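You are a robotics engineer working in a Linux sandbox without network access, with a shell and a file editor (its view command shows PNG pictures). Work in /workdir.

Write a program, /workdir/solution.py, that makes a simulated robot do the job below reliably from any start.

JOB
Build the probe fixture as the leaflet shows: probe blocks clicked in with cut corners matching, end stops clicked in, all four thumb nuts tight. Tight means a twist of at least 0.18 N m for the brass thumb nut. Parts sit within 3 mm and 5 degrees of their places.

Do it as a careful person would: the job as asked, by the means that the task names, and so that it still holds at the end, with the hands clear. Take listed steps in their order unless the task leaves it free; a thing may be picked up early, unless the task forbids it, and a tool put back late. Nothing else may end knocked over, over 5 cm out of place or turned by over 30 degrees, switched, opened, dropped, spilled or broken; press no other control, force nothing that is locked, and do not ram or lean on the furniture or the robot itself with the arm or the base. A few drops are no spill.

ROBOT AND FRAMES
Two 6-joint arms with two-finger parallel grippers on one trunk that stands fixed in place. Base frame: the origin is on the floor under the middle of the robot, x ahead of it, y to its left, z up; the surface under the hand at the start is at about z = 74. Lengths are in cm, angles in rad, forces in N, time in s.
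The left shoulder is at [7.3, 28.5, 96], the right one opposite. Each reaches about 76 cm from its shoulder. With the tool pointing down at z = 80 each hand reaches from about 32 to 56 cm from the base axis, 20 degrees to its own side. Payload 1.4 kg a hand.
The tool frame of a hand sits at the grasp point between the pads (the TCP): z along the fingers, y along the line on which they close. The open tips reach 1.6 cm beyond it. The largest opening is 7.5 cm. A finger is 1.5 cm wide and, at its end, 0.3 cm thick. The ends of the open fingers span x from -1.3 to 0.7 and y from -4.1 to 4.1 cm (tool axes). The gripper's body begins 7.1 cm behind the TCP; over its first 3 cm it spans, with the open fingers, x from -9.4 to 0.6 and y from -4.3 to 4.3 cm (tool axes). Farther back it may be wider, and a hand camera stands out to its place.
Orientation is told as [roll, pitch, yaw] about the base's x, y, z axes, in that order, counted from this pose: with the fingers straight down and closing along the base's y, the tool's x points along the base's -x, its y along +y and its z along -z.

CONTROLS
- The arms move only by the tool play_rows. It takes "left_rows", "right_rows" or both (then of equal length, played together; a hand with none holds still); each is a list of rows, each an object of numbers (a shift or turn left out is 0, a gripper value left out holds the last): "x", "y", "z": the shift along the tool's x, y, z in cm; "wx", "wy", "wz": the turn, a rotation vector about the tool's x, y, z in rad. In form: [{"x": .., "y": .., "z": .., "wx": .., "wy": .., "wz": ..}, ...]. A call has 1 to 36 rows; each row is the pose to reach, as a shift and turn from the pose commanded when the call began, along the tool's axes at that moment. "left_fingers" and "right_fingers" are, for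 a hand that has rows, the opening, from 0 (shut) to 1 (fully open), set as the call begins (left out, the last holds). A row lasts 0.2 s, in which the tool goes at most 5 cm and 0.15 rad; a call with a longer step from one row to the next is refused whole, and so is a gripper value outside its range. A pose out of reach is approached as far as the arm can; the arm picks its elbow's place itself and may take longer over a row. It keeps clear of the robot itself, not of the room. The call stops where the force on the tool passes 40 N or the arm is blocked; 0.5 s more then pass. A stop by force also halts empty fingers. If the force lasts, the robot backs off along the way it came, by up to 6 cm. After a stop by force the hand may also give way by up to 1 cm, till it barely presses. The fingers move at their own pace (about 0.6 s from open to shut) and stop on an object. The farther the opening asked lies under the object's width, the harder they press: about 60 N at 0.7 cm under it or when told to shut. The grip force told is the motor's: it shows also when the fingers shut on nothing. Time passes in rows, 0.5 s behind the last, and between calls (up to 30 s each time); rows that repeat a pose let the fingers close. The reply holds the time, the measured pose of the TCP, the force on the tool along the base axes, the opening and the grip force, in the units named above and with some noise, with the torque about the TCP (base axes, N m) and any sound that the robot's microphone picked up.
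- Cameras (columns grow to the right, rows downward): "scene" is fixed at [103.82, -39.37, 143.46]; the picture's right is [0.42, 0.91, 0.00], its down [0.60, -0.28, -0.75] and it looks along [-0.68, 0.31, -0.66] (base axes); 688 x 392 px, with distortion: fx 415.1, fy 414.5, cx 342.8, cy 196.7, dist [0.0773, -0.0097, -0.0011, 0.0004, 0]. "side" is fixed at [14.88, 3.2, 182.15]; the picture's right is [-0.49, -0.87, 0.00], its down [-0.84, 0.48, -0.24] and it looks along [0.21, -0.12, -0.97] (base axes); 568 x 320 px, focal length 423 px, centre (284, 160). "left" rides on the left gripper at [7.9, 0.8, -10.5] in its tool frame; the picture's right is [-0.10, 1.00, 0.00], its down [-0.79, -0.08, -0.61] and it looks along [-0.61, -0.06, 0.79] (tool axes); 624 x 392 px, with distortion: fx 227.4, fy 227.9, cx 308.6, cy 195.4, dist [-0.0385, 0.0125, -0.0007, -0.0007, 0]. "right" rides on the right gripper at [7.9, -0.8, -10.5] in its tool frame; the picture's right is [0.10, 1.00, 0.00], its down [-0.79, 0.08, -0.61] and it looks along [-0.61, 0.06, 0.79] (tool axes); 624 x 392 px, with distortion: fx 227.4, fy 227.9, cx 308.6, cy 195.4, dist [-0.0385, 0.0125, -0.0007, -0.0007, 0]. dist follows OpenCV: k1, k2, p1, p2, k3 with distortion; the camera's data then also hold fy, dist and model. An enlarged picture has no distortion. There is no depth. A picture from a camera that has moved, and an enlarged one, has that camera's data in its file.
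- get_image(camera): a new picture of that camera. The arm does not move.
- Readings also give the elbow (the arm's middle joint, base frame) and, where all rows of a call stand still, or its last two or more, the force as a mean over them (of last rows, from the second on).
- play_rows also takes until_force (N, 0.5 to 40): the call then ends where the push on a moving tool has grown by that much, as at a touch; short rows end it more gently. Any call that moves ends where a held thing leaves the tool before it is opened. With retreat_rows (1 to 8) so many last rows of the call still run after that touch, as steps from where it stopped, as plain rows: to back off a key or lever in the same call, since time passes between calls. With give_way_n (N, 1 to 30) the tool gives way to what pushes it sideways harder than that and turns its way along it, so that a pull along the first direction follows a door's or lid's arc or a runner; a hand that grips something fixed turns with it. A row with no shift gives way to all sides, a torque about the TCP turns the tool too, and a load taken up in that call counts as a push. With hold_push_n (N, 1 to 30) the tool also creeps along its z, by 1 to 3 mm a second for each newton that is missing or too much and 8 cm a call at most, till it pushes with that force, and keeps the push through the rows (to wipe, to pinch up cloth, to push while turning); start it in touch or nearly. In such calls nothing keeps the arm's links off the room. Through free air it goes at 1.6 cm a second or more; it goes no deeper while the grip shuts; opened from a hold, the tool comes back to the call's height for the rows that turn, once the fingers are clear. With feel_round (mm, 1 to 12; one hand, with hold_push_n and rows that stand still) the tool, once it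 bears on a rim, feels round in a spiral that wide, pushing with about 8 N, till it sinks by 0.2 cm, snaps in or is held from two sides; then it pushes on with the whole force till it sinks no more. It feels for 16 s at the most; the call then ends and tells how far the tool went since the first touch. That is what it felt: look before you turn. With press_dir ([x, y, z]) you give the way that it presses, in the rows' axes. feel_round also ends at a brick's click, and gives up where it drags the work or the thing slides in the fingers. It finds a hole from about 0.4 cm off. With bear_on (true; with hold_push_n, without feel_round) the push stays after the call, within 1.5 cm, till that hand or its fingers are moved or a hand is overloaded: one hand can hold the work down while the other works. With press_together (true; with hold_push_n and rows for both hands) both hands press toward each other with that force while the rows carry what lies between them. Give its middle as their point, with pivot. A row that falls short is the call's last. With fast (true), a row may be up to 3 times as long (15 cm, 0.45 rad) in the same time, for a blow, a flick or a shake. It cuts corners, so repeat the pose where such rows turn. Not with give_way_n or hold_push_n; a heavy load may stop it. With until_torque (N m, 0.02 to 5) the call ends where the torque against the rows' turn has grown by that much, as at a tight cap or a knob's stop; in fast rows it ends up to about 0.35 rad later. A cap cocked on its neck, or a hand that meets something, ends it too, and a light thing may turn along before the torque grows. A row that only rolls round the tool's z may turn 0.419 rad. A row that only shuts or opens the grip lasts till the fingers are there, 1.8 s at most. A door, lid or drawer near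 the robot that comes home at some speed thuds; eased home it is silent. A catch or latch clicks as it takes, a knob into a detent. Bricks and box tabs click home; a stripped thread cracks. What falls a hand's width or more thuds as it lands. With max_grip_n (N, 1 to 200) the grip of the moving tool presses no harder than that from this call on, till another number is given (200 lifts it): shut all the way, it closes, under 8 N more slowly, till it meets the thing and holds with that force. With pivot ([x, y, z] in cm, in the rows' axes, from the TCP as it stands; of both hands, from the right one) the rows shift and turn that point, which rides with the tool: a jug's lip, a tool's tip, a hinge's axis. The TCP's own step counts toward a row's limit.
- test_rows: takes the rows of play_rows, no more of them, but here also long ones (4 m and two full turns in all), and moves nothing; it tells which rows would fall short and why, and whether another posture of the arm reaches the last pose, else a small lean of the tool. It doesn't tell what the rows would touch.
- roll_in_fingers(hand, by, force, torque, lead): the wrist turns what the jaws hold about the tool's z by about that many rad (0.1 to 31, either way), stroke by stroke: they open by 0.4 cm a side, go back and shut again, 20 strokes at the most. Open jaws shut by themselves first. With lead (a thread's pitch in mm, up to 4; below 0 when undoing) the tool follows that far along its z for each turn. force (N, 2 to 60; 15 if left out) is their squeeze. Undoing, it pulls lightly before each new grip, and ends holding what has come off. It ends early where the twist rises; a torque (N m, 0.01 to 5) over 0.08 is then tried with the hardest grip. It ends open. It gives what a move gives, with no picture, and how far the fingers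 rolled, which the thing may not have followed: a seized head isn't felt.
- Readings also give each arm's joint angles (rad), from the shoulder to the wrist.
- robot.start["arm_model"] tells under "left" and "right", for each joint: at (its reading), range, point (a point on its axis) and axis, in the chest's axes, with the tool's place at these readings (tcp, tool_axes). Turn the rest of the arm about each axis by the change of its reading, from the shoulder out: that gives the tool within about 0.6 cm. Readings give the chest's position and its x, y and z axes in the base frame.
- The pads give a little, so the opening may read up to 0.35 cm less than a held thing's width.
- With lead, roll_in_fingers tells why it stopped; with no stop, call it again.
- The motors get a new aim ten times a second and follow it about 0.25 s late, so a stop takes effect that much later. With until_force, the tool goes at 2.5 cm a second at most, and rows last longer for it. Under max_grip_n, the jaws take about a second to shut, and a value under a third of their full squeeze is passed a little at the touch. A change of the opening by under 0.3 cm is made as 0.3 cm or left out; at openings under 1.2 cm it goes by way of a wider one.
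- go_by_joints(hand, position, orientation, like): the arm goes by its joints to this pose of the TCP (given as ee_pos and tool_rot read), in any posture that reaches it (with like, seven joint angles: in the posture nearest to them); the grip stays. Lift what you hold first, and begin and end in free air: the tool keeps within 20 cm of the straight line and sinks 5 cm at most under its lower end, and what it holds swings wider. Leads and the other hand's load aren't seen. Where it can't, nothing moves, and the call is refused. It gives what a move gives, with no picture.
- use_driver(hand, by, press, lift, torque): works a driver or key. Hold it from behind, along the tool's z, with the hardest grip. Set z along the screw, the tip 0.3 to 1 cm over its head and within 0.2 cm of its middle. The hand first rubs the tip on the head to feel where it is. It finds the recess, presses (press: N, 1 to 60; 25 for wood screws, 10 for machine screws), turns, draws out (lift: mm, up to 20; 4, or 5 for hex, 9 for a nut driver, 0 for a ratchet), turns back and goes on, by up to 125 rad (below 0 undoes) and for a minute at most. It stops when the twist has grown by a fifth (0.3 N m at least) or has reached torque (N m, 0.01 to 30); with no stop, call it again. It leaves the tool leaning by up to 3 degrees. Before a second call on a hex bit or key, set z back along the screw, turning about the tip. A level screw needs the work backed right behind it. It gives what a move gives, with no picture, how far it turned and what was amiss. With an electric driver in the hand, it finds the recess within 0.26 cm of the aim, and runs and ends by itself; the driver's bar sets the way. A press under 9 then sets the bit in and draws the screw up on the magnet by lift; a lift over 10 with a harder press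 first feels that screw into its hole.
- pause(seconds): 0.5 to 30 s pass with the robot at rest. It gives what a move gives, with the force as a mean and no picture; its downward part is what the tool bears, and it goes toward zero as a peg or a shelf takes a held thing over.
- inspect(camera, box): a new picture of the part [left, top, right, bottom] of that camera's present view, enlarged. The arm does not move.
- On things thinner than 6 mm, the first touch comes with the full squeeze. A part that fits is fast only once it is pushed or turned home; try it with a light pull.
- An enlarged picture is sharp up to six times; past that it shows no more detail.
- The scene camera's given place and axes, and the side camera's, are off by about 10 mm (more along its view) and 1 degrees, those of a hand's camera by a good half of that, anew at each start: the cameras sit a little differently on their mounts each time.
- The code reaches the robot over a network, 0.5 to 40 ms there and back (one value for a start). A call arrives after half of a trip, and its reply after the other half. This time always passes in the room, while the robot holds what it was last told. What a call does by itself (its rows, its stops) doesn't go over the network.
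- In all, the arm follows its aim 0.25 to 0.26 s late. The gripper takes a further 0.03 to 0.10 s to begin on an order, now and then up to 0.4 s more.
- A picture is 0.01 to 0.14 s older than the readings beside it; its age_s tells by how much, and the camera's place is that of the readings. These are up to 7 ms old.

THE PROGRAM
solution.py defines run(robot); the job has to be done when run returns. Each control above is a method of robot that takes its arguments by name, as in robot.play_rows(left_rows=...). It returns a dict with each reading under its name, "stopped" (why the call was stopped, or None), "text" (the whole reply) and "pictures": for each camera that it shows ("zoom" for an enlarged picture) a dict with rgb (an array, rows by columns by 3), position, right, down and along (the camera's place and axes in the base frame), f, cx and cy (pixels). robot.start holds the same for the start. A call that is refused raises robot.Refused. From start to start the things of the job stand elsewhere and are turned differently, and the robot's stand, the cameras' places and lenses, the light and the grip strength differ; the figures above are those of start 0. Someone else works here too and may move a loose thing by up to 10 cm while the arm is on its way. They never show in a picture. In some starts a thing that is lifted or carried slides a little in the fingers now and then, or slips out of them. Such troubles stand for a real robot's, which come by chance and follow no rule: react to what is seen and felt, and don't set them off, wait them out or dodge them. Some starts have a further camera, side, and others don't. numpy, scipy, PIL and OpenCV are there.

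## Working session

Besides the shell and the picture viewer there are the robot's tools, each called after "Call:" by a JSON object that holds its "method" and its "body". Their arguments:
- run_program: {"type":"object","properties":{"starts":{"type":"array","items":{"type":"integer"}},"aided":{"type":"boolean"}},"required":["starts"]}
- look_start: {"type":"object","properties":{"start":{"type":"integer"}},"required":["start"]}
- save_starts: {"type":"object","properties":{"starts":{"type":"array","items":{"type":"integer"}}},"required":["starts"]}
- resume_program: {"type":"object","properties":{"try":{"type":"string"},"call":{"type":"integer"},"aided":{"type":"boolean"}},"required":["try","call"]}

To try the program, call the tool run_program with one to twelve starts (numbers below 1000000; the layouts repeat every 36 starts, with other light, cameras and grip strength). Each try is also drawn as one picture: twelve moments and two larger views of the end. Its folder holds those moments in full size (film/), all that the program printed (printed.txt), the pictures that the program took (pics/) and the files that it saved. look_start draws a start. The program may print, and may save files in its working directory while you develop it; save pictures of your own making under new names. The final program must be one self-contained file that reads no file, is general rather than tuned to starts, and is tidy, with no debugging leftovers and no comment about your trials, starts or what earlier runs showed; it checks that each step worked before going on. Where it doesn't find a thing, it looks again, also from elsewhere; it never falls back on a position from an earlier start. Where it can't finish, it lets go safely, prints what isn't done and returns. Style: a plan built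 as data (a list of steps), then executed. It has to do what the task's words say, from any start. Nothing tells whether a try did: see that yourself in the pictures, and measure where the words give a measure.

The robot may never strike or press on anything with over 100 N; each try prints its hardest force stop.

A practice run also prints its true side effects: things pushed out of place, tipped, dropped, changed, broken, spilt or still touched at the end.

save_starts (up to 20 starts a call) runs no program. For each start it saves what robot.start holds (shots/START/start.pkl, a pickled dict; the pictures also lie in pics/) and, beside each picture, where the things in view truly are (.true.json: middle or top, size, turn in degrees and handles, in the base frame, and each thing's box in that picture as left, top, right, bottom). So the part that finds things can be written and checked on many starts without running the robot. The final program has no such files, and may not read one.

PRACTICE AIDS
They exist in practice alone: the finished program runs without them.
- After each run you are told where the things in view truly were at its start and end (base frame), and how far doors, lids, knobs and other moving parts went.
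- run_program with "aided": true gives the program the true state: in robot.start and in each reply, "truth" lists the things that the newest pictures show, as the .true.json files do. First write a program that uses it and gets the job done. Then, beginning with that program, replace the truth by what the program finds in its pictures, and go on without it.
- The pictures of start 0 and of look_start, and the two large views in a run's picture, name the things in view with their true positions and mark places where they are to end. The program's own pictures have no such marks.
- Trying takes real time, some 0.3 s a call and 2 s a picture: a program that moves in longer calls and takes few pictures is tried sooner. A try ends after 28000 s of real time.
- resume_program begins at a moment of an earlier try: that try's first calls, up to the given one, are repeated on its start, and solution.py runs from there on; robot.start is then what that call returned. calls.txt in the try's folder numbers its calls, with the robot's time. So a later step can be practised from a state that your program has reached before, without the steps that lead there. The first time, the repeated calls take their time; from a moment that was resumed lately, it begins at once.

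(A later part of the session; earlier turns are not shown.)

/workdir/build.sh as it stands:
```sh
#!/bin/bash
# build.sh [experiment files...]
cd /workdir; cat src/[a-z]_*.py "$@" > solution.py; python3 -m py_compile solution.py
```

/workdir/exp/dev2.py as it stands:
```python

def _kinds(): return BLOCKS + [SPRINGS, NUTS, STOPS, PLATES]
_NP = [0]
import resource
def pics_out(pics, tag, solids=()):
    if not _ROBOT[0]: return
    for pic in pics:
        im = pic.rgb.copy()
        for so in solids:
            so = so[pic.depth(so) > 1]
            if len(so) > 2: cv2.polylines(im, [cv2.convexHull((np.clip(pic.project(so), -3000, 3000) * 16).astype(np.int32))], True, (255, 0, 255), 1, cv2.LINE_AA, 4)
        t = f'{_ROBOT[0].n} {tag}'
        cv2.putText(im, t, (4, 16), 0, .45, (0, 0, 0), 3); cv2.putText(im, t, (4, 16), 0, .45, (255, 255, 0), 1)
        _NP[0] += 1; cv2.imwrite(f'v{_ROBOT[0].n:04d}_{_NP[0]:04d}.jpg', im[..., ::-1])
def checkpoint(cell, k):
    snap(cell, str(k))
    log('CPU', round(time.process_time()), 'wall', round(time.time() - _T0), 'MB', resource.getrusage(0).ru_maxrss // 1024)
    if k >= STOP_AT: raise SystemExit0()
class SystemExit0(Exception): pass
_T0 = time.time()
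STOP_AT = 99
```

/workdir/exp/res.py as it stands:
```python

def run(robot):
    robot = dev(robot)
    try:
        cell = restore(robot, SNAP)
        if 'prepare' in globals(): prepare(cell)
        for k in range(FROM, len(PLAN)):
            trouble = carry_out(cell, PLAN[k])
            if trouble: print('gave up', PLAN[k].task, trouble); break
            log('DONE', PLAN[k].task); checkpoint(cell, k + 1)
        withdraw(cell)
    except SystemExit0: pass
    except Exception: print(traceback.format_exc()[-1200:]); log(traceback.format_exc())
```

```bash
cd /workdir && cat src/j_skills.py
```

```text
# ---------------------------------------------------------------- taking, carrying and fitting parts

PECKS = 0.13 * np.array([(0, 0), (0, 0), (1, 0), (-1, 0), (0, 1), (0, -1), (1.3, 1.3), (-1.3, -1.3), (1.3, -1.3), (-1.3, 1.3),
                         (2.3, 0), (-2.3, 0), (0, 2.3), (0, -2.3)])
THREAD_PITCH, THREAD_LENGTH = 0.125, 0.8
TIGHT_TWIST = 0.28      # N m, with a margin over what the job asks for


def squeezed(kind, hand):
    """A part's pose in the tool's frame once the pads have lined it up."""
    middle, across = apply(hand, kind.middle), hand[1, :3]
    face = unit(across * [1, 1, 0]) if kind.round and abs(across[2]) < 0.7 else np.round(across / np.abs(across).max() * 0.5001)
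    R = turn_between(hand[:3, :3] @ face, [0, 1, 0]) @ hand[:3, :3]
    return pose(R, middle * [1, 0, 1] - R @ kind.middle)


def slide_prior(arm):
    """Information on a held part's pose, in its own axes.

    Its distance from the camera hardly shows, so a small part may only slide across the line of sight and downward.
    """
    across, down = unit(np.cross(apply(arm.hand, arm.held.kind.middle) - arm.model.eye[:3, 3], [0, 1, 0])), arm.tool[2, :3] * [1, 0, 1]
    ways = np.eye(3)[::2] if arm.held.kind is PLATES else unit(across + 3 * (across @ down) * down)[None]
    spread, R = np.diag(np.square([0.03, 0.03, 0.03, 0.005, 0.03, 0.005])), np.kron(np.eye(2), arm.hand[:3, :3])
    spread[:3, :3] += 0.3 ** 2 * ways.T @ ways
    return R.T @ np.linalg.inv(spread) @ R


def check_hold(cell, arm):
    """Makes sure that the arm still has its part, and sees if it has slid.  False if the picture leaves a doubt."""
    part, kind = arm.held, arm.held.kind
    part.T = arm.tool @ arm.hand
    if arm.width < 0.5:
        arm.held = None
        cell.lose(part)
    middle, pic = part.middle, None
    if kind is not PLATES:
        pic = arm.look_at(middle)
        if arm.grip_view and displacement(arm.grip_view, pic, [apply(arm.grip_view.T @ inv(pic.T), solid) for solid in part.placed()]) < 0.08:
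            return True
    seen = cell.see(arm, part, slide_prior(arm), 0.8, pic)
    if norm(part.middle - middle) >= kind.blur:
        log("SLID", six(inv(arm.tool) @ part.T @ inv(arm.hand)) * [10, 10, 10, 57, 57, 57])
        arm.hand, pic = inv(arm.tool) @ part.T, pic and arm.look_at(part.middle)
    part.T, arm.grip_view = arm.tool @ arm.hand, pic
    return seen


def grasp(cell, part, move):
    """Closes the fingers on a part."""
    arm, kind = move.arm, part.kind
    log("pick", part.name, arm.name, f"cost {move.cost:.1f} open {move.opening:.1f} lean {math.degrees(math.acos(-(move.start @ move.hold)[2, 2])):.0f}", "rest", None if move.rest is None else six(move.rest), "askew" * move.askew)
    cell.mishaps.append((arm, move.start @ move.hold))
    cell.go(arm, above(move.start @ move.hold, HOVER), move.opening)
    cell.sight(arm)
    part.T, part.sure = move.start, False
    if not cell.see(arm, part, prior_of(part.T, 0.5, 0.12, 0.01, 0.04), 1.2):
        if kind is PLATES:
            cell.lose(part)
        raise Trouble(f"the {part.name} doesn't lie as it did")
    if norm(part.middle - apply(move.start, kind.middle)) > 1.2:
        raise Trouble(f"the {part.name} has been moved")
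    T = part.T @ move.hold
    arm.follow(arm.line(above(T, 3.0)), 0.6)
    for height in (2.0, 1.0, 0.0, 0.0, 0.0):
        miss = arm.step_to(above(T, height))
        if not height and (norm(miss * [1, 1, 0.6]) < 0.12 or miss[2] > 0.7):
            break
    log("down", miss * 10)
    if norm(miss) > 0.5:
        raise Trouble(f"the fingers didn't get down round the {part.name}")
    hand = inv(arm.tool) @ part.T
    arm.grip(0, max_grip_n=15 if move.askew else kind.grip)
    log("gripped", arm.width, move.width, arm.miss(T) * 10)
    if not (arm.width > 0.8 if move.askew else -0.3 < arm.width - move.width < 0.25):
        arm.grip(move.opening)
        raise Trouble(f"the fingers didn't close on the {part.name} properly")
    hand[:3, 3] = (hand[:3, 3] + (inv(arm.tool) @ part.T)[:3, 3]) / 2
    arm.held, arm.hand, arm.grip_view = part, hand if move.askew else squeezed(kind, hand), None
    cell.forget_views()
    cell.hints = [part.middle]


def pick(cell, part, move):
    grasp(cell, part, move)
    move.arm.rise(HOVER, 0.4)
    if not move.askew and not check_hold(cell, move.arm):
        raise Trouble(f"the {part.name} doesn't sit in the fingers as it should")
    cell.mishaps.pop()


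def let_go(arm, room):
    """Opens the fingers by so much and lifts the hand clear."""
    arm.held.T, arm.held = arm.tool @ arm.hand, None
    arm.grip(arm.width + room)
    arm.rise(HOVER + 0.5, 0.5)


def put_down(cell, arm, rest):
    """Rests the part on the table."""
    part, kind = arm.held, arm.held.kind
    cell.go(arm, above(rest @ inv(arm.hand), HOVER))
    cell.sight(arm)
    if arm.width < 0.5:
        check_hold(cell, arm)
    arm.follow(arm.line(shift(z=-0.25) @ rest @ inv(arm.hand)), 0.35)
    arm.push(0.5)
    let_go(arm, WIDE)
    settled = levelled(rest, resting_side(rest)[0])
    part.T, part.sure = rested(kind, settled[:3, :3], part.middle * [1, 1, 0]), False


def set_aside(cell, arm):
    """Rests the part wherever and however that is easiest."""
    kind = arm.held.kind
    sides = [np.eye(3)] + [R(k * math.pi / 2) for R in (rot_x, rot_y) for k in (1, -1) if kind is not PLATES]
    turns = np.array(ALL_ROUND) @ np.array(sides + [(arm.tool @ arm.hand)[:3, :3]])[:, None]
    rests = rested(kind, turns[:, None], cell.free_spots(arm.held)[:, None])
    tools = rests @ inv(arm.hand)
    costs = rest_costs(arm, tools, cell.others(arm.held)) + 20 * ramp(clearance([], tools, 2.0), 0.2, -1.0) + 2 * (np.arange(len(turns)) > 0)[:, None, None]
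    if not np.isfinite(costs).any():
        raise Trouble(f"there is no place to put the {kind.name} down")
    put_down(cell, arm, rests[np.unravel_index(costs.argmin(), costs.shape)])


def set_down_here(cell, arm):
    """Lowers the part as far as there is room and lets go of it."""
    part, tools = arm.held, pose(p=-np.arange(0, 40, 0.25)[:, None] * UP) @ arm.tool
    free = (clearance(cell.others(part), tools[1:], 2.0, arm.load) > -0.1) & (arm.slack(arm.joints(tools[1:])) > 0.01)
    arm.follow(arm.line(tools[np.cumprod(free).sum()]), 0.35)
    let_go(arm, WIDE)
    part.sure = False


def fetch(cell, kind, goal, sweep):
    """Brings a loose part of a kind into a hand, held so that it can go to the goal.  Returns the arm."""
    def shun(arm, tools):
        blind = cell.trunk.hides(part.middle, (shift(z=HOVER) @ tools @ arm.model.eye)[..., :3, 3], 0.8)
        return 6 * blind + sum(3 * bump(tools[..., :3, 3], T[:3, 3], 1.5)
                               * ramp(np.einsum("...ij,ij", tools[..., :3, :3], T[:3, :3]), 2.6, 3)
                               for who, T in cell.mishaps if who is arm)

    def turn(part):
        away = norm((part.middle - goal[:3, 3])[:2])
        return away > 3, part.failures, not part.sure, away

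    for part in sorted(cell.loose(kind), key=turn):
        part.failures += 1
        for _ in range(7):
            cell.examine(part)
            move = plan_move(cell.arms, part, kind.copies(goal)[:24], sweep, cell.things,
                             [] if kind is PLATES else cell.free_spots(part), shun)
            if not np.isfinite(move.cost):
                log("no grasp", part.name, part.middle)
                break
            pick(cell, part, move)
            if move.rest is None:
                return move.arm
            put_down(cell, move.arm, move.rest)
    raise Trouble(f"no way was found to take the {kind.name} to its place")


def choose_goal(cell, arm, goal):
    """The best of the poses that leave the held part as it is at the goal, and the room to open the fingers there."""
    kind = arm.held.kind
    goals = kind.copies(goal)
    tools = goals @ inv(arm.hand)
    gaps = np.array([clearance(cell.others(arm.held), tools, round(arm.width + more, 1), cap=0.4) for more in (0.0, NARROW, WIDE)])
    costs = reach_costs(arm, tools, cell.others(arm.held), 0.015) + 10 * ramp(gaps[1], 0.4, -0.6) + 0.2 * np.nan_to_num(np.abs(arm.joints(tools) - arm.q).max(-1))
    best = costs.argmin()
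    log("goal", round(costs[best], 1), gaps[:, best], f"lean {math.degrees(math.acos(-tools[best, 2, 2])):.0f} slack {arm.slack(arm.joints(tools[best])):.2f}")
    if not np.isfinite(costs[best]) or gaps[0, best] < -0.25:
        raise Trouble(f"the {kind.name} can't be fitted the way it is held")
    return goals[best], WIDE if gaps[2, best] > 0.3 else NARROW if gaps[1, best] > 0.05 else 0.45


def offset(arm, goal):
    """The held part's shift from the goal."""
    return (arm.tool @ arm.hand)[:3, 3] - goal[:3, 3]


def touch_down(cell, arm, goal, mouth, nudge, force):
    """Lines the held part up just over the mouth of its place, so high above the goal, and lowers it onto that."""
    def over(height):
        return shift(*nudge, mouth + height) @ goal @ inv(arm.hand)

    arm.follow(arm.line(over(1.6)), 0.5)
    arm.relax()
    arm.step_to(over(1.0), arm.hand[:3, 3])
    cell.sight(arm)
    check_hold(cell, arm)
    for _ in range(3):
        if norm(arm.step_to(over(0.45), arm.hand[:3, 3])[:2]) < 0.12:
            break
    log("above", six(inv(goal) @ arm.tool @ arm.hand)[3:] * 57, offset(arm, goal) * 10)
    arm.step_to(over(-0.35), arm.hand[:3, 3])
    arm.push(force)
    log("touched", nudge * 10, offset(arm, goal) * 10)


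def carry(cell, arm, goal, mouth):
    """Takes the held part to high over the goal and looks at both."""
    cell.go(arm, shift(z=max(HOVER, mouth + 1.8)) @ goal @ inv(arm.hand))
    cell.sight(arm)
    if not check_hold(cell, arm):
        raise Trouble(f"the {arm.held.name} doesn't sit in the fingers as it should")


def enter(cell, arm, goal, mouth):
    """Feeds the held part into the mouth of its socket, trying all round.  Returns whether it went in."""
    for nudge in PECKS:
        touch_down(cell, arm, goal, mouth, nudge, 3.5)
        if mouth - 0.2 < offset(arm, goal)[2] < mouth:
            arm.push(8)
            arm.push(3.5)
            log("shoved", offset(arm, goal) * 10)
        if arm.latched or offset(arm, goal)[2] < mouth - 0.22:
            return True
        arm.push(0)
    return False


def feed(arm, goal, nudge):
    """Lowers the held part in short steps, so that it presses little, as far as it goes.  Returns its height then."""
    before, height = np.inf, offset(arm, goal)[2]
    while height > 0.15 and before - height > 0.2:
        arm.step_to(shift(*nudge, max(height - 0.8, -0.15)) @ goal @ inv(arm.hand), arm.hand[:3, 3])
        before, height = height, offset(arm, goal)[2]
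        log("lowered", offset(arm, goal) * 10)
    return height


def holds_fast(arm):
    """Whether what the fingers hold resists a light pull."""
    start = arm.tool
    arm.rise(0.9, 0.3)
    risen = arm.tool[2, 3] - start[2, 3]
    log("pull", round(risen, 2))
    if risen < 0.3:
        arm.push(0)
    return risen < 0.3


def confirm(cell, arm, part, goal, upward, needed=1):
    """Takes a part that has been let go as fitted once so many looks, each from another side, show it at the goal."""
    point, ways = apply(goal, part.kind.middle), []
    while needed:
        if len(ways) == 4:
            part.sure = False
            raise Trouble(f"the {part.name} doesn't sit in its place")
        part.T = goal
        if ways:
            arm = cell.look_from(point, part, (0.55, 0.95), lambda way: 3 * np.min([norm(way - w) for w in ways], 0).clip(0, 0.7))
        else:
            cell.sight(arm)
        ways.append(unit(arm.camera[:3, 3] - point))
        found = cell.see(arm, part, prior_of(goal, 0.3, 0.25, 0.03, 0.05), 0.6)
        away = part.T[:3, 3] - goal[:3, 3]
        needed -= bool(found and norm(away[:2]) < 0.4 and abs(away[2]) < upward and tilt_of(inv(goal) @ part.T) < 5 * DEG)
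    part.fixed, cell.hints = True, []


def press(arm):
    """Pushes the held part down harder and harder till it clicks; if the full push brings no click, feels whether it sits fast."""
    for force in (7, 12, 17, 21, 25, 29, 32, 35):
        if arm.latched or arm.push(force):
            break
        log("press", force, arm.tool[:3, 3], arm.force)
    hardest = arm.pushing
    for force in (min(hardest, 6), 1.5, 0.5):
        arm.push(force)
    arm.latched = arm.latched or hardest > 30 and holds_fast(arm)


def click_in(cell, kind, goal):
    """Sets a block or an end stop into its socket and presses it home."""
    arm = fetch(cell, kind, goal, 0)
    part, mouth = arm.held, 0.6
    goal, room = choose_goal(cell, arm, goal)
    carry(cell, arm, goal, mouth)
    arm.latched = False
    if not enter(cell, arm, goal, mouth):
        part.refusals += 1
        part.keyed = part.refusals % 2 == 0     # its cut corners are looked at again; the next time it is just turned round
        if part.keyed:
            arm.hand, arm.grip_view = arm.hand @ pose(rot_z(math.pi)), None
        raise Trouble(f"the {kind.name} doesn't go into its socket")
    for tries_left in (2, 1, 0):
        press(arm)
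        if not arm.latched and not tries_left:
            raise Trouble(f"the {kind.name} didn't click in")
        if not arm.latched:
            arm.follow(arm.line(goal @ inv(arm.hand)), 0.25)
        let_go(arm, room)
        if arm.latched:
            break
        part.T = shift(z=0.15) @ goal
        move = plan_press(cell.arms, part, cell.others(part))
        arm, room = move.arm, move.opening - move.width
        arm.latched = False
        grasp(cell, part, move)
    confirm(cell, arm, part, goal, 0.35)
    part.T, part.marks = goal, [(BLOCK[1], kind.colour, {})] * (kind in BLOCKS)


def slip_over(cell, kind, goal):
    """Lowers a spring over its post, or the plate over all four."""
    fall = 1.5 * (kind is SPRINGS)      # a spring slides down the last of its post by itself
    arm = fetch(cell, kind, shift(z=fall) @ goal, 0)
    goal, room = choose_goal(cell, arm, shift(z=fall) @ goal)
    part, mouth = arm.held, POST_TOP - goal[2, 3]
    carry(cell, arm, goal, mouth)
    for nudge in PECKS:
        touch_down(cell, arm, goal, mouth, nudge, 1.0 + kind.weight)
        if feed(arm, goal, nudge) < max(mouth - 1.2, 0.35):
            break
        arm.push(0)
    else:
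        raise Trouble(f"the {kind.name} doesn't go over the posts")
    arm.push(kind.weight)
    let_go(arm, room)
    if kind is SPRINGS:
        confirm(cell, arm, part, shift(z=-fall) @ goal, 0.5, 2)
        part.T = shift(z=-fall) @ goal
    else:
        confirm(cell, arm, part, goal, 0.3)


def widest_arc(cell, arm, nut, holds, place):
    """The hold that lets the arm turn a nut the farthest in one stroke, and the nut's poses along that stroke."""
    poses = pose(rot_z(-np.arange(48) * 7.5 * DEG), place)
    tools = poses @ holds[:, None]
    good = (arm.slack(arm.joints(tools)) > 0.08) & (arm.slack(arm.joints(shift(z=HOVER) @ tools)) > 0.02)
    if good.any():
        good[good] = clearance(cell.others(nut), tools[good], 3.8, cap=0.5) > 0.3
    runs = np.cumprod([np.roll(good, -k, 1) for k in range(36)], 0).sum(0)
    worth = runs * (1 - 0.8 * np.arccos(np.clip(-tools[..., 2, 2], -1, 1)) ** 2)
    k, first = np.unravel_index(worth.argmax(), worth.shape)
    return holds[k], poses[(first + np.arange(runs[k, first])) % len(poses)]


def progress(arm, way):
    """The index of the posture of a way that the arm is nearest to."""
    return int(norm(way - arm.q).argmin())


def on_post(nut, goal):
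    return norm((nut.T - goal)[:2, 3]) < 0.5 and nut.T[2, 2] > 0.98 and goal[2, 3] - 0.5 < nut.T[2, 3] < POST_TOP + 0.4


def start_nut(cell, goal):
    """Sets a nut on its post and turns it till the thread has caught.  Returns the nut."""
    arm = fetch(cell, NUTS, goal, 5)
    nut, mouth = arm.held, THREAD_LENGTH + 0.1
    poses = shift(z=-THREAD_LENGTH) @ widest_arc(cell, arm, nut, inv(arm.hand)[None], goal[:3, 3] + THREAD_LENGTH * UP)[1]
    log("arc", len(poses))
    if len(poses) < 5:
        raise Trouble("the nut can't be turned the way it is held")
    poses = poses[max(len(poses) - 20, 0) // 2:][:20]
    carry(cell, arm, poses[0], mouth)
    for nudge in PECKS:
        touch_down(cell, arm, poses[0], mouth, nudge, 2.5)
        height = offset(arm, goal)[2]
        arm.follow(arm.joints(shift(z=height) @ poses @ inv(arm.hand)), push=2.5)
        log("first stroke", offset(arm, goal) * 10)
        arm.push(0)
        if holds_fast(arm):
            let_go(arm, NARROW + 0.5)
            nut.T, nut.sure = shift(z=THREAD_LENGTH - 0.05) @ goal, True
            return nut
        arm.follow(arm.joints(shift(z=mouth + 0.8) @ poses[::-1] @ inv(arm.hand)))
    raise Trouble("the nut doesn't catch on its thread")


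def run_down(cell, nut, goal):
    """Turns a nut that sits on its thread, stroke by stroke, till the twist shows that it is tight."""
    holds = Holds.of(NUTS)
    holds = holds.tools[np.abs(holds.pitches) < 50 * DEG, 0]
    options = [(arm, *widest_arc(cell, arm, nut, holds, goal[:3, 3])) for arm in cell.arms]
    arm, hold, poses = max(options, key=lambda option: len(option[2]) * (1.4 if option[0] in cell.out else 1))
    if len(poses) < 6:
        raise Trouble("the nut can't be reached for turning")
    log("run down", arm.name, len(poses), f"lean {math.degrees(math.acos(-hold[2, 2])):.0f}")
    opening, advance = 3.8, THREAD_PITCH * (len(poses) - 1) / len(PITCHES)
    cell.go(arm, shift(z=HOVER) @ poses[0] @ hold, opening)
    cell.sight(arm)
    if not cell.see(arm, nut, prior_of(nut.T, 0.1, 0.3, 0.03, 0.01), 0.6) or not on_post(nut, goal):
        nut.sure = False
        raise Trouble("the nut is not on its post")
    height, stops = np.clip(nut.T[2, 3] - goal[2, 3], 0, THREAD_LENGTH), 0
    arm.follow(arm.line(shift(z=height) @ poses[0] @ hold), 0.5)
    for _ in range(int((height + 0.35) / advance) + 4):
        start, way = shift(z=height) @ poses[0] @ hold, arm.joints(shift(z=height) @ poses @ hold)
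        if progress(arm, way):
            arm.follow(way[progress(arm, way)::-1], 2.0, fast=True)
        arm.relax()
        for _ in range(2):
            if norm(arm.miss(start) * [1, 1, 0.5]) > 0.12:
                arm.step_to(start)
        arm.grip(0, max_grip_n=NUTS.grip)
        if arm.width < 2.0:
            nut.sure = False
            raise Trouble("the nut is not on its post")
        arm.push(0)
        stopped = arm.follow(way, until_torque=TIGHT_TWIST)
        log("stroke", round(height, 2), stopped and stopped[:50], progress(arm, way), arm.miss(shift(z=height) @ poses[progress(arm, way)] @ hold) * 10)
        stops = stops + 1 if stopped and "torque" in stopped else 0
        arm.grip(opening)
        if stops > 1 and progress(arm, way) < 6:
            arm.rise(HOVER)
            confirm(cell, arm, nut, goal, 0.4)
            return
        height = max(height - advance * progress(arm, way) / (len(way) - 1), 0)
    raise Trouble("the nut doesn't get tight")


def screw_on(cell, kind, goal):
    """Starts a nut on its post, unless one is there already, and tightens it."""
    for nut in [nut for nut in cell.parts(kind) if on_post(nut, goal)]:
        cell.examine(nut)
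    nut = next((nut for nut in cell.parts(kind) if on_post(nut, goal)), None) or start_nut(cell, goal)
    run_down(cell, nut, goal)
    nut.T = goal
```

```bash
cd /workdir && cat src/d_arm.py
```

```text
# ---------------------------------------------------------------- the arms

SHOULDER, UPPER_ARM, FOREARM, FOREARM_BEND, WRIST_LINK = 2.0, 26.4, 25.224, 0.24017, 7.39
WRIST_TO_TCP = np.array([4.40, 0.0, 16.64])
REAL_JOINTS = [0, 1, 3, 4, 5, 6]
FRICTION = np.array([0.15, 0.33, 0.2, 0.2, 0.27, 0.27]) * DEG
STIFFNESS = np.array([80.0, 80.0, 80.0, 10.0, 10.0, 10.0])  # of the joints' springs, N m per rad
STRAIGHTEST = 0.5       # the elbow's reading below which the arm is too stretched to be guided
RESTING = np.array([0.0, 0.2, 1.5, 1.2, 1.57, 0.0])     # a posture well clear of the table and the trunk
MAX_OPENING = 7.5
PAD = np.array([-0.05, 0.0, 0.95])  # the middle of a finger's end, in the tool's frame
ROW_KEYS = ("x", "y", "z", "wx", "wy", "wz")


def forward(q, side):
    """Tool pose, joint places and joint axes in the arm's own frame; q may hold many postures."""
    q = np.asarray(q, float)
    plane = rot_z(side * q[..., 0])
    pitch = np.cumsum(q[..., 1:4], -1)
    shoulder = SHOULDER * plane[..., 0]
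    elbow = shoulder + UPPER_ARM * (plane @ rot_y(pitch[..., 0]))[..., 2]
    wrist = elbow + FOREARM * (plane @ rot_y(pitch[..., 1] - FOREARM_BEND))[..., 2]
    link = plane @ rot_y(pitch[..., 2])
    centre = wrist + WRIST_LINK * link[..., 2]
    hand = link @ rot_x(side * (q[..., 4] - math.pi / 2))
    R = hand @ rot_z(side * q[..., 5])
    places = np.stack([0 * shoulder, shoulder, elbow, wrist, centre, centre], -2)
    axes = np.stack([side * plane[..., 2]] + [plane[..., 1]] * 3 + [side * hand[..., 0], side * hand[..., 2]], -2)
    return pose(R, centre + R @ WRIST_TO_TCP), places, axes


def inverse(T, side):
    """Joint angles for tool poses in the arm's own frame; NaN where out of reach."""
    R = T[..., :3, :3]
    centre = T[..., :3, 3] - R @ WRIST_TO_TCP
    heading = np.arctan2(centre[..., 1], centre[..., 0])
    local = rot_z(-heading) @ R
    swing = -np.arcsin(np.clip(local[..., 1, 2], -1, 1))
    pitch = np.arctan2(local[..., 0, 2], local[..., 2, 2]) % (2 * math.pi)
    rest = rot_x(-swing) @ rot_y(-pitch) @ local
    out = norm(centre[..., :2]) - SHOULDER - WRIST_LINK * np.sin(pitch)
    up = centre[..., 2] - WRIST_LINK * np.cos(pitch)
    cosine = (out ** 2 + up ** 2 - UPPER_ARM ** 2 - FOREARM ** 2) / (2 * UPPER_ARM * FOREARM)
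    bend = np.arccos(np.where(np.abs(cosine) < 1, cosine, np.nan))
    lean = np.arctan2(out, up) - np.arctan2(FOREARM * np.sin(bend), UPPER_ARM + FOREARM * np.cos(bend))
    elbow = bend + FOREARM_BEND
    return np.stack([side * heading, lean, elbow, pitch - lean - elbow, side * swing + math.pi / 2,
                     side * np.arctan2(rest[..., 1, 0], rest[..., 0, 0])], -1)


def gravity_torques(T, places, axes):
    """Rough joint torques (N m) of the links' weight."""
    hand = T[..., :3, 3] + T[..., :3, :3] @ np.array([-3.8, 0.0, -11.7])
    middles = (places[..., 1:4, :] + places[..., 2:5, :]) / 2
    links = [(1.2, middles[..., 0, :], 2), (1.0, middles[..., 1, :], 3), (0.45, middles[..., 2, :], 4), (1.2, hand, 6)]
    torque = np.zeros(axes.shape[:-1])
    for mass, middle, borne_by in links:
        lever = middle[..., None, :] - places[..., :borne_by, :]
        torque[..., :borne_by] += 0.098 * mass * np.cross(axes[..., :borne_by, :], -lever)[..., 2]
    return torque


def twists(frame):
    """Matrix that turns a small motion in a frame's own axes into the same motion in the outer ones."""
    R, p = frame[..., :3, :3], frame[..., :3, 3]
    turn = np.concatenate([np.cross(p[..., None], R, axis=-2), R], -2)
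    return np.concatenate([np.concatenate([R, 0 * R], -2), turn], -1)


def softened(information, scatter):
    """The information that is left of a measurement with this much scatter on top."""
    return np.linalg.solve(np.eye(6) + information @ scatter, information)


class ArmModel:
    """Turns joint readings into true poses, and learns how from sights of the board and the fingertips."""

    MOUNT, EYE, OFFSET, SAG, PLAY = (slice(6 * i, 6 * i + 6) for i in range(5))
    SPREAD = np.r_[3.0, 3.0, 1.5, 0.6 * DEG, 1.0 * DEG, 6 * DEG,
                   0.5, 0.5, 0.9, 0.6 * DEG, 0.6 * DEG, 0.6 * DEG,
                   np.array([1e-3, 0.7, 0.7, 2.5, 2.5, 2.5]) * DEG,
                   np.array([1e-3, 0.05, 0.1, 0.25, 0.4, 0.2]) * DEG,
                   np.array([1e-3, 1e-3, 1e-3, 0.2, 0.15, 0.15]) * DEG]
    SCATTER = np.diag(np.square([0.04, 0.04, 0.04, 0.1 * DEG, 0.1 * DEG, 0.1 * DEG]))
    FINGER_SCATTER = np.diag(np.square([0.02, 0.02, 0.03, 0.2 * DEG, 0.5 * DEG, 0.2 * DEG]))

    def __init__(self, side, mount, eye):
        self.side, self.told_mount, self.told_eye = side, mount, eye
        self.sights, self.fingers = [], []
        self.covariance = np.diag(self.SPREAD ** 2)
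        self.set(np.zeros(30))

    def set(self, x):
        self.x = x
        self.mount, self.eye = self.told_mount @ motion(x[self.MOUNT]), self.told_eye @ motion(x[self.EYE])

    def bend(self, q):
        torque = gravity_torques(*forward(q, self.side))
        return self.x[self.OFFSET] + self.x[self.SAG] * torque + self.x[self.PLAY] * np.tanh(torque / 0.08)

    def tool(self, q):
        return self.mount @ forward(q + self.bend(q), self.side)[0]

    def joints(self, T):
        """The readings at which the tool truly is at T."""
        q = inverse(inv(self.mount) @ T, self.side)
        return q - self.bend(q - self.x[self.OFFSET])

    def camera_slopes(self, q):
        """Camera poses, and how each parameter moves them (about the board's origin, in its axes)."""
        torque = gravity_torques(*forward(q, self.side))
        T, places, axes = forward(q + self.bend(q), self.side)
        camera = self.mount @ T @ self.eye
        axes = axes @ self.mount[:3, :3].T
        joint = np.swapaxes(np.concatenate([np.cross(apply(self.mount, places), axes), axes], -1), -1, -2)
        blocks = [np.broadcast_to(twists(self.mount), joint.shape), twists(camera), joint,
                  joint * torque[..., None, :], joint * np.tanh(torque / 0.08)[..., None, :]]
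        return camera, np.concatenate(blocks, -1)

    def doubt(self, q):
        """Covariance of the board's pose as it will appear to the camera at q."""
        J = self.camera_slopes(q)[1]
        return J @ self.covariance @ J.T + self.SCATTER

    def add_sight(self, q, camera, information):
        self.sights.append((q, camera, softened(information, self.SCATTER)))
        del self.sights[12:-60]
        self.learn()

    def add_fingers(self, fit):
        """Takes in the tool's pose as fitted in the camera's frame."""
        self.fingers.append(fit)
        self.learn()

    def learn(self):
        for _ in range(3):
            A, b = np.diag(self.SPREAD ** -2), -self.x / self.SPREAD ** 2
            if self.sights:
                q, seen, weight = (np.array(column) for column in zip(*self.sights))
                camera, J = self.camera_slopes(q)
                E = camera @ inv(seen)
                error = np.c_[E[:, :3, 3], rotvec(E[:, :3, :3])]
                misfit = np.einsum("ni,nij,nj->n", error, weight, error)
                JW = np.swapaxes(J, 1, 2) @ weight / (1 + misfit / (12 + 2 * np.median(misfit)))[:, None, None]
                A, b = A + (JW @ J).sum(0), b - (JW @ error[..., None]).sum(0)[:, 0]
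            for fit in self.fingers:
                J, weight = twists(self.eye), softened(fit.information, self.FINGER_SCATTER)
                A[self.EYE, self.EYE] += J.T @ weight @ J
                b[self.EYE] -= J.T @ weight @ six(self.eye @ fit.T)
            self.covariance = np.linalg.inv(A)
            self.set(self.x + self.covariance @ b)


def eased(steps):
    """Fractions of a way, one a row, that start and end gently; no step exceeds 1 / steps."""
    if steps <= 0.3:
        return np.ones(1)
    n = int(math.ceil(1.25 * steps + 1.5))
    while True:
        t = (np.arange(n) + 0.5) / n
        speed = np.minimum(1, np.minimum(t * n / 1.6, (1 - t) * n / 2.6))
        if speed.max() / speed.sum() * steps <= 1:
            return np.cumsum(speed) / speed.sum()
        n += 1


def above(tools, height):
    """Tool poses drawn back by a height, as steeply as open fingers can slide off what lies between them."""
    across = tools[..., :3, 1]
    way = UP - across * across[..., 2:]
    return pose(p=height * way / np.maximum(way[..., 2:], 0.4)) @ tools


class Arm:
    """One arm with its gripper and camera.  Poses are true ones, in the board's frame."""

    def __init__(self, robot, name, world_from_base):
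        self.robot, self.name, self.side = robot, name, 1 if name == "right" else -1
        start = robot.start
        layout = start["arm_model"][name]
        self.root = shift(*(np.array(start["chest position"]) + [*layout["point"][0][:2], layout["point"][1][2]]))
        self.limits = np.array(layout["range"])[REAL_JOINTS]
        self.take(start)
        self.lens = {k: v for k, v in start["pictures"][name].items() if k != "rgb"}
        self.frame = np.array(start["pictures"][name]["rgb"].shape[1::-1])
        eye = inv(self.root @ self.read) @ camera_pose(self.lens)
        self.model = ArmModel(self.side, world_from_base @ self.root, eye)
        self.aim = self.read
        self.correction = np.eye(4)
        self.latched, self.pushing, self.lag = False, 0.0, np.zeros(3)
        self.held = self.hand = self.grip_view = None   # the part in the fingers, its pose in the tool's frame, its picture

    def take(self, reply):
        """Stores a reply's readings."""
        self.reply = reply
        roll, pitch, yaw = reply[self.name + "_tool_rot"]
        R = rot_z(yaw) @ rot_y(pitch) @ rot_x(roll) @ TOOL_DOWN
        self.read = inv(self.root) @ pose(R, reply[self.name + "_ee_pos"])
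        q, coarse = inverse(self.read, self.side), np.array(reply[self.name + "_joint angles"])[REAL_JOINTS]
        self.q = q if np.abs(q - coarse).max() < 0.02 else coarse
        self.width = reply[self.name + "_gripper_width"]
        self.force = np.array(reply.get(self.name + "_mean force", reply[self.name + "_force"]))

    @property
    def tool(self):
        return self.correction @ self.model.tool(self.q)

    @property
    def camera(self):
        return self.tool @ self.model.eye

    @property
    def load(self):
        return None if self.held is None else apply(self.hand, self.held.kind.points)

    def joints(self, T):
        return self.model.joints(inv(self.correction) @ T)

    def slack(self, q):
        """How far postures stay from the joints' ends and from the stretched elbow; below 0 if unusable."""
        slack = np.minimum((q - self.limits[:, 0]).min(-1), (self.limits[:, 1] - q).min(-1))
        return np.nan_to_num(np.minimum(slack, (q[..., 2] - STRAIGHTEST - 0.03) / 1.2), nan=-1.0)

    def poses_for(self, q):
        """The poses to send for these aims of the joints, kept within what the joints can do."""
        q = q + np.maximum(STRAIGHTEST - q[..., 2:3], 0) * [0, -0.5, 1, -0.5, 0, 0]
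        return forward(np.clip(q, self.limits[:, 0] + 0.01, self.limits[:, 1] - 0.01), self.side)[0]

    def call(self, control, **arguments):
        """Uses one of the robot's controls, and listens for a catch that snaps shut or pops open."""
        reply = getattr(self.robot, control)(**arguments)
        for sound in re.findall("snap|click|pop", reply["text"]):
            log("heard", sound)
            self.latched = sound != "pop"
        return reply

    def play(self, aims, opening=None, **options):
        """Sends the motors through these aims, a row or more each.  Returns why it stopped, if it did."""
        way, stretch = [], 3 if options.get("fast") else 1
        for before, T in zip([self.aim, *aims], aims):
            step = six(inv(before) @ T)
            n = int(max(norm(step[:3]) / 4.8, norm(step[3:]) / 0.145) / stretch) + 1
            way += [before @ motion(step * (k + 1) / n) for k in range(n)]
        if opening is not None:
            options[self.name + "_fingers"] = float(np.clip(opening / MAX_OPENING, 0, 1))
        for first in range(0, len(way), 36):
            part = way[first:first + 36]
            rows = [dict(zip(ROW_KEYS, six(inv(self.aim) @ T).round(5).tolist())) for T in part]
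            self.take(self.call("play_rows", **{self.name + "_rows": rows}, **options))
            self.aim = part[-1]
            stopped = self.reply["stopped"] or ("out of reach" if "out of reach" in self.reply["text"] else None)
            if stopped:
                log("stopped", stopped, re.findall("as the arm can.*", self.reply["text"]))
                self.relax()
                return stopped
        return None

    def relax(self):
        """Makes the pose that the arm has its aim: it then presses on nothing, and the aim is known exactly."""
        self.aim, self.pushing, name = self.read, 0.0, self.name
        self.take(self.call("go_by_joints", hand=name, position=self.reply[name + "_ee_pos"],
                            orientation=self.reply[name + "_tool_rot"], like=self.reply[name + "_joint angles"]))

    def grip(self, opening, rows=1, **options):
        self.play([self.aim] * rows, opening, **options)

    def lead_for(self, q, force, point):
        """How far the joints' aims must lie beyond q for the tool to exert a force (N) at a point."""
        _, places, axes = forward(q + self.model.bend(q), self.side)
        mount = self.correction @ self.model.mount
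        moments = np.cross(np.expand_dims(point, -2) - apply(mount, places), force) / 100
        return (axes @ mount[:3, :3].T * moments).sum(-1) / STIFFNESS

    def strain(self, q, rows):
        """Moves the joints' aims straight to q, wherever the joints themselves are held."""
        now = inverse(self.aim, self.side)
        now = np.where(np.isfinite(now), now, self.q)
        way = np.linspace(now, q, int(max(rows, np.abs(q - now).sum() / 0.05 + 1)) + 1)[1:]
        return self.play(self.poses_for(way))

    def bearing(self, q, push=0.0):
        """The joints' lead with which the tool bears its load and pushes it down with so many newtons."""
        middle, weight = (PAD, 0.0) if self.held is None else (apply(self.hand, self.held.kind.middle), self.held.kind.weight)
        T = self.correction @ self.model.tool(q)
        return self.lead_for(q, UP * (weight - push), T[..., :3, 3] + T[..., :3, :3] @ middle)

    def push(self, force):
        """Pushes straight down from where the tool stands."""
        self.pushing = force
        return self.strain(self.q + self.bearing(self.q, force), 3)

    def aims_through(self, postures, speed=1.0, push=0.0):
        """Timed aims that take the joints through the postures; they lead each joint by its friction."""
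        way = np.array([self.q, *postures])
        fine = np.concatenate([np.linspace(a, b, 8, endpoint=False) for a, b in zip(way, way[1:])] + [way[-1:]])
        T = forward(fine, self.side)[0]
        steps = inv(T[:-1]) @ T[1:]
        cost = np.maximum(norm(steps[:, :3, 3]) / 3.9, norm(rotvec(steps[:, :3, :3])) / 0.12) / speed
        total = np.r_[0, np.cumsum(cost + 1e-9)]
        marks = eased(total[-1]) * total[-1]
        rows = np.stack([np.interp(marks, total, column) for column in fine.T], -1)
        lead = np.nan_to_num(inverse(self.aim, self.side) - self.q) - self.bearing(self.q, self.pushing)
        lead, self.pushing = np.clip(lead, -4 * FRICTION, 4 * FRICTION), push
        bound, aims = np.maximum(FRICTION, np.abs(lead)), []
        low, high = np.where(lead < 0, -bound, -FRICTION), np.where(lead > 0, bound, FRICTION)
        for row, step in zip(rows, np.diff(rows, axis=0, prepend=self.q[None])):
            fade = np.exp(-np.abs(step).max() / 0.15)
            low, high = -FRICTION + (low + FRICTION) * fade, FRICTION + (high - FRICTION) * fade
            lead = np.clip(lead + 5 * step, low, high)
            aims.append(row + lead)
        return self.poses_for(np.array(aims) + self.bearing(rows, push))

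    def line(self, T, start=None):
        """Postures along the straight way of the tool to T."""
        start = self.tool if start is None else start
        way = six(inv(start) @ T)
        n = int(max(norm(way[:3]) / 1.5, norm(way[3:]) / 0.1)) + 1
        return self.joints(np.array([start @ motion(way * (k + 1) / n) for k in range(n)]))

    def follow(self, postures, speed=1.0, push=0.0, **options):
        if (self.slack(np.array(postures)) < 0).any():
            raise Trouble("the way is out of reach")
        self.lag = np.zeros(3)
        return self.play(self.aims_through(postures, speed, push), **options)

    def rise(self, height, speed=0.6):
        """Lifts the tool by a height, or as far as the arm reaches."""
        way = self.line(shift(z=height) @ self.tool if self.held else above(self.tool, height))
        way = way[np.cumprod(self.slack(way) > 0.005) > 0]
        if len(way):
            self.follow(way, speed)

    def miss(self, T, point=PAD):
        """How far a point of the tool is from where the pose T has it."""
        return apply(self.tool, point) - apply(T, point)

    def step_to(self, T, point=PAD):
        """A short, slow move to T, aimed off by what a point of the tool has missed by in the steps before."""
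        q = self.joints(shift(*-self.lag) @ T)
        if self.slack(q) < 0:
            raise Trouble("the way is out of reach")
        if self.strain(q + self.bearing(q), 5):
            raise Trouble(f"the {self.name} arm was stopped on its way")
        miss = self.miss(T, point)
        self.lag, self.pushing = np.clip(self.lag + 0.6 * miss, -0.3, 0.3), 0.0
        return miss

    def look(self, points=None, border=6.0, max_zoom=6.0):
        """A picture from the hand camera, enlarged to the points (the whole view if left out)."""
        low, high = np.zeros(2), self.frame.astype(float)
        if points is not None:
            c = apply(inv(self.camera), points)
            xy = np.clip(c[:, :2] / np.maximum(c[:, 2:], 1.0), -1.6, 1.6)
            r2 = (xy ** 2).sum(1, keepdims=True)
            xy = xy * (1 + self.lens["dist"][0] * r2 + self.lens["dist"][1] * r2 ** 2)
            uv = xy * self.lens["f"] + [self.lens["cx"], self.lens["cy"]]
            a, b = np.clip(uv.min(0) - border, low, high), np.clip(uv.max(0) + border, low, high)
            half = np.maximum((b - a) / 2, self.frame / max_zoom / 2.4)
            middle = np.clip((a + b) / 2, half, high - half)
            low, high = middle - half, middle + half
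        data = self.call("inspect", camera=self.name, box=[round(float(v), 1) for v in (*low, *high)])["pictures"]["zoom"]
        pic = Picture(data, self.camera)
        pic.paint([apply(self.tool, solid) for solid in gripper_solids(self.width)],
                  pic.f * (0.008 if self.model.fingers else 0.09), pic.hidden)
        return pic

    def look_at(self, point, span=7):
        """A close-up of the square of this width around a point."""
        return self.look(point + box(span - 2, span - 2, -2, 2)).closeup(point, span)
```

```bash
cd /workdir && cat src/k_plan.py && grep -n "SNAP" runs/037_start84/log.txt | head -5 && ./lg 037_start84 390 470 | head -80
```

```text
# ---------------------------------------------------------------- the plan

@dataclass
class Step:
    task: str
    skill: callable
    kind: Kind
    carrier: str        # the thing that takes the part
    place: tuple        # the part's place on it


SIDES = {(True, True): "far left", (True, False): "far right", (False, True): "near left", (False, False): "near right"}


def corner(at):
    return SIDES[at[0] > 0, at[1] > 0]


PLAN = ([Step(f"click in the {kind.name}", click_in, kind, "base", (*at, BOARD_TOP + 0.1)) for kind, at in zip(BLOCKS, SOCKETS)]
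        + [Step(f"put a spring on the {corner(at)} post", slip_over, SPRINGS, "base", (*at, BOARD_TOP)) for at in POSTS]
        + [Step("lay the floating plate on the springs", slip_over, PLATES, "base", (0, 0, BOARD_TOP + 2.6))]
        + [Step(f"tighten a thumb nut on the {corner(at)} post", screw_on, NUTS, "base", (*at, BOARD_TOP + 2.6 + PLATE_TOP))
           for at in POSTS]
        + [Step(f"click in end stop {k + 1}", click_in, STOPS, PLATES.name, (*at, PLATE_TOP + 0.1)) for k, at in enumerate(POCKETS)])
ATTEMPTS = 8


def clear_hands(cell):
    """Lifts the working hand away and puts down what it holds."""
    for arm in list(cell.out):
        arm.push(0)
        if not arm.held and arm.reply[arm.name + "_gripper_force"] > 3:
            arm.grip(arm.width + NARROW)
        arm.rise(max(POST_TOP + 2 - arm.tool[2, 3], 1.5), 0.5)
        with contextlib.suppress(Trouble):
            if arm.held:
                set_aside(cell, arm)
        if arm.held:
            set_down_here(cell, arm)


def carry_out(cell, step):
    """Tries a step till it has worked.  Returns what stood in its way if it never did."""
    trouble = None
    for _ in range(ATTEMPTS):
        try:
            if trouble:
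                clear_hands(cell)
            step.skill(cell, step.kind, cell.named(step.carrier).T @ shift(*step.place))
            return None
        except (Trouble, cell.arms[0].robot.Refused) as error:
            log("TROUBLE", step.task, "-", error)
            trouble = error
    return trouble


def withdraw(cell):
    """Leaves both hands empty and clear of the work."""
    for action in (lambda: clear_hands(cell), lambda: [cell.park(arm) for arm in list(cell.out)]):
        try:
            action()
        except (Trouble, cell.arms[0].robot.Refused) as error:
            print("While withdrawing:", error)


def run(robot):
    cell, left = Cell(robot), list(PLAN)
    try:
        cell.survey()
        checkpoint(cell, 0)
        while left:
            trouble = carry_out(cell, left[0])
            if trouble:
                raise trouble
            log("DONE", left[0].task)
            left.pop(0)
            checkpoint(cell, len(PLAN) - len(left))
    except (Trouble, robot.Refused) as error:
        print(f"Gave up: {error}. Not done: " + "; ".join(step.task for step in left) + ".")
    else:
        print("The probe fixture is built.")
    withdraw(cell)
199:[305 410s] SNAP 0 call 305
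232:[357 475s] SNAP 1 call 357
255:[390 512s] SNAP 2 call 390
390 see blue [0.33 -0. 1.05 -0.18 -0.84 -0.23] m 0.78 n 93 fill 0.77
390 DONE click in the blue
398 identify yellow 2 [-14.41 -2.76 1.44] up [-0.02 0.01 1.] yaw -47 m 0.83 fill 0.98 score 16.6 gap 0.09
402 key yellow [0.78 -0.53 0.33] 0.85
402 keyed yellow -47 [-0.02 0.01 1.]
402 pick yellow right cost 2.7 open 5.2 lean 29 rest None 
406 see yellow [-0.31 1.34 0.26 -0.21 -0.69 -0.32] m 0.82 n 120 fill 0.99
410 down [0.02 0.94 0.61]
411 gripped 3.31 3.4 [0.1 0.02 -0.56]
413 see yellow [-1.21 0.07 0.48 -0.14 -0.7 0.05] m 0.57 n 58 fill 0.98
413 goal 2.3 [0.24 0.24 0.24] lean 30 slack 0.30
417 displacement [0 0] 0.81
422 displacement [0 0] 0.69
423 above [-0.22 0.17 -0.09] [-0.44 0.74 11.26]
425 touched [0. 0.] [-1.42 0.38 2.05]
426 press 7 [2.54 -1.83 4.72] [0.1 -0.8 6.2]
427 press 12 [2.33 -1.71 4.51] [-2.4 -1.9 10.1]
428 press 17 [2.17 -1.71 4.37] [0.5 0.2 16.3]
429 stopped stopped in row 3 (right hand): the arm was blocked; the commanded pose is now the measured one []
434 pull 0.82
437 pick yellow right cost 15.1 open 5.2 lean 30 rest None 
441 see yellow [-1.28 0.19 1.01 0.01 -0.26 -0.03] m 0.95 n 114 fill 0.97
446 down [-0.5 0.36 -0.36]
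447 gripped 3.3 3.4 [-0.27 0.53 -0.77]
448 press 7 [2.51 -1.9 4.6] [-1.8 -1.9 6.]
449 press 12 [2.42 -1.95 4.46] [0. 0. 11.]
450 press 17 [2.19 -1.94 4.29] [1.2 0.4 16.5]
451 stopped stopped in row 3 (right hand): the arm was blocked; the commanded pose is now the measured one []
456 pull 0.58
459 pick yellow right cost 15.1 open 5.2 lean 30 rest None 
463 see yellow [-1.2 0.18 0.98 0.01 -0.23 -0.03] m 0.94 n 113 fill 0.97
467 down [-0.03 -1.05 -0.52]
468 gripped 3.31 3.4 [-0.3 -0.59 -2.01]
469 press 7 [2.45 -1.92 4.48] [0.3 0.8 6.7]
470 press 12 [2.3 -1.76 4.38] [4.9 2.8 12.]
```

```bash
cd /workdir && cat > exp/r1.py <<'E'

SNAP='037_start84/snap_2.pkl'
FROM=2
STOP_AT=4
E
./build.sh exp/dev.py exp/dev2.py exp/r1.py exp/res.py && echo ok
```

```text
ok
```

Call:
{"method": "resume_program", "body": {"try": "runs/037_start84", "call": 390}}

```text
start 84: the program ran to its end; ended at 1373 s after 752 calls; force stops 2, the hardest at 40 N; side effects: none; picture: runs/038_start84/film.png
truly, at the start (base frame, cm): white floating plate middle [47.0, 27.4, 75.3], turned -154.0 degrees; steel spring middle [71.3, -29.7, 75.3], turned 36.0 degrees; steel spring middle [37.3, -25.1, 75.3], turned 128.0 degrees; steel spring middle [38.2, -32.5, 75.3], turned 110.0 degrees; steel spring middle [68.9, -34.4, 75.3], turned 14.0 degrees; red probe block middle [61.0, -32.3, 76.3], turned -90.0 degrees; yellow probe block middle [40.6, -4.7, 75.5], turned -137.0 degrees; blue probe block middle [61.0, -26.8, 76.3], turned -90.0 degrees; green probe block middle [70.7, -41.1, 75.5], turned -175.0 degrees; brass thumb nut middle [56.1, -16.9, 75.0], turned 131.0 degrees; orange end stop middle [55.2, -21.3, 75.8], turned -90.0 degrees; brass thumb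 nut middle [44.8, -26.8, 75.7], turned -90.0 degrees; orange end stop middle [55.2, -26.8, 75.8], turned -90.0 degrees; brass thumb nut middle [44.8, -32.3, 75.7], turned -90.0 degrees; orange end stop middle [55.2, -32.3, 75.8], turned -90.0 degrees; brass thumb nut middle [54.6, -44.9, 75.0], turned 108.0 degrees
truly, at the end (base frame, cm): white floating plate middle [47.0, 27.4, 75.3], turned -154.0 degrees; steel spring middle [71.3, -29.7, 75.3], turned 36.0 degrees; steel spring middle [37.3, -25.1, 75.3], turned 128.0 degrees; steel spring middle [38.2, -32.5, 75.3], turned 110.0 degrees; steel spring middle [68.9, -34.4, 75.3], turned 14.0 degrees; red probe block middle [61.0, -32.2, 76.3], turned -90.0 degrees; yellow probe block middle [35.9, -19.0, 75.5], turned -75.0 degrees; blue probe block middle [51.7, -0.1, 77.4], turned -90.0 degrees; green probe block middle [51.7, -4.0, 77.4], turned -90.0 degrees; brass thumb nut middle [56.1, -16.9, 75.0], turned 131.0 degrees; orange end stop middle [55.2, -21.2, 75.8], turned -90.0 degrees; brass thumb nut middle [44.8, -26.7, 75.7], turned -90.0 degrees; orange end stop middle [55.2, -26.7, 75.8], turned -90.0 degrees; brass thumb nut middle [44.8, -32.2, 75.7], turned -90.0 degrees; orange end stop middle [55.2, -32.2, 75.8], turned -90.0 degrees; brass thumb nut middle [50.7, -49.7, 75.0], turned 109.0 degrees
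gave up click in the yellow probe block the yellow probe block didn't click in
```

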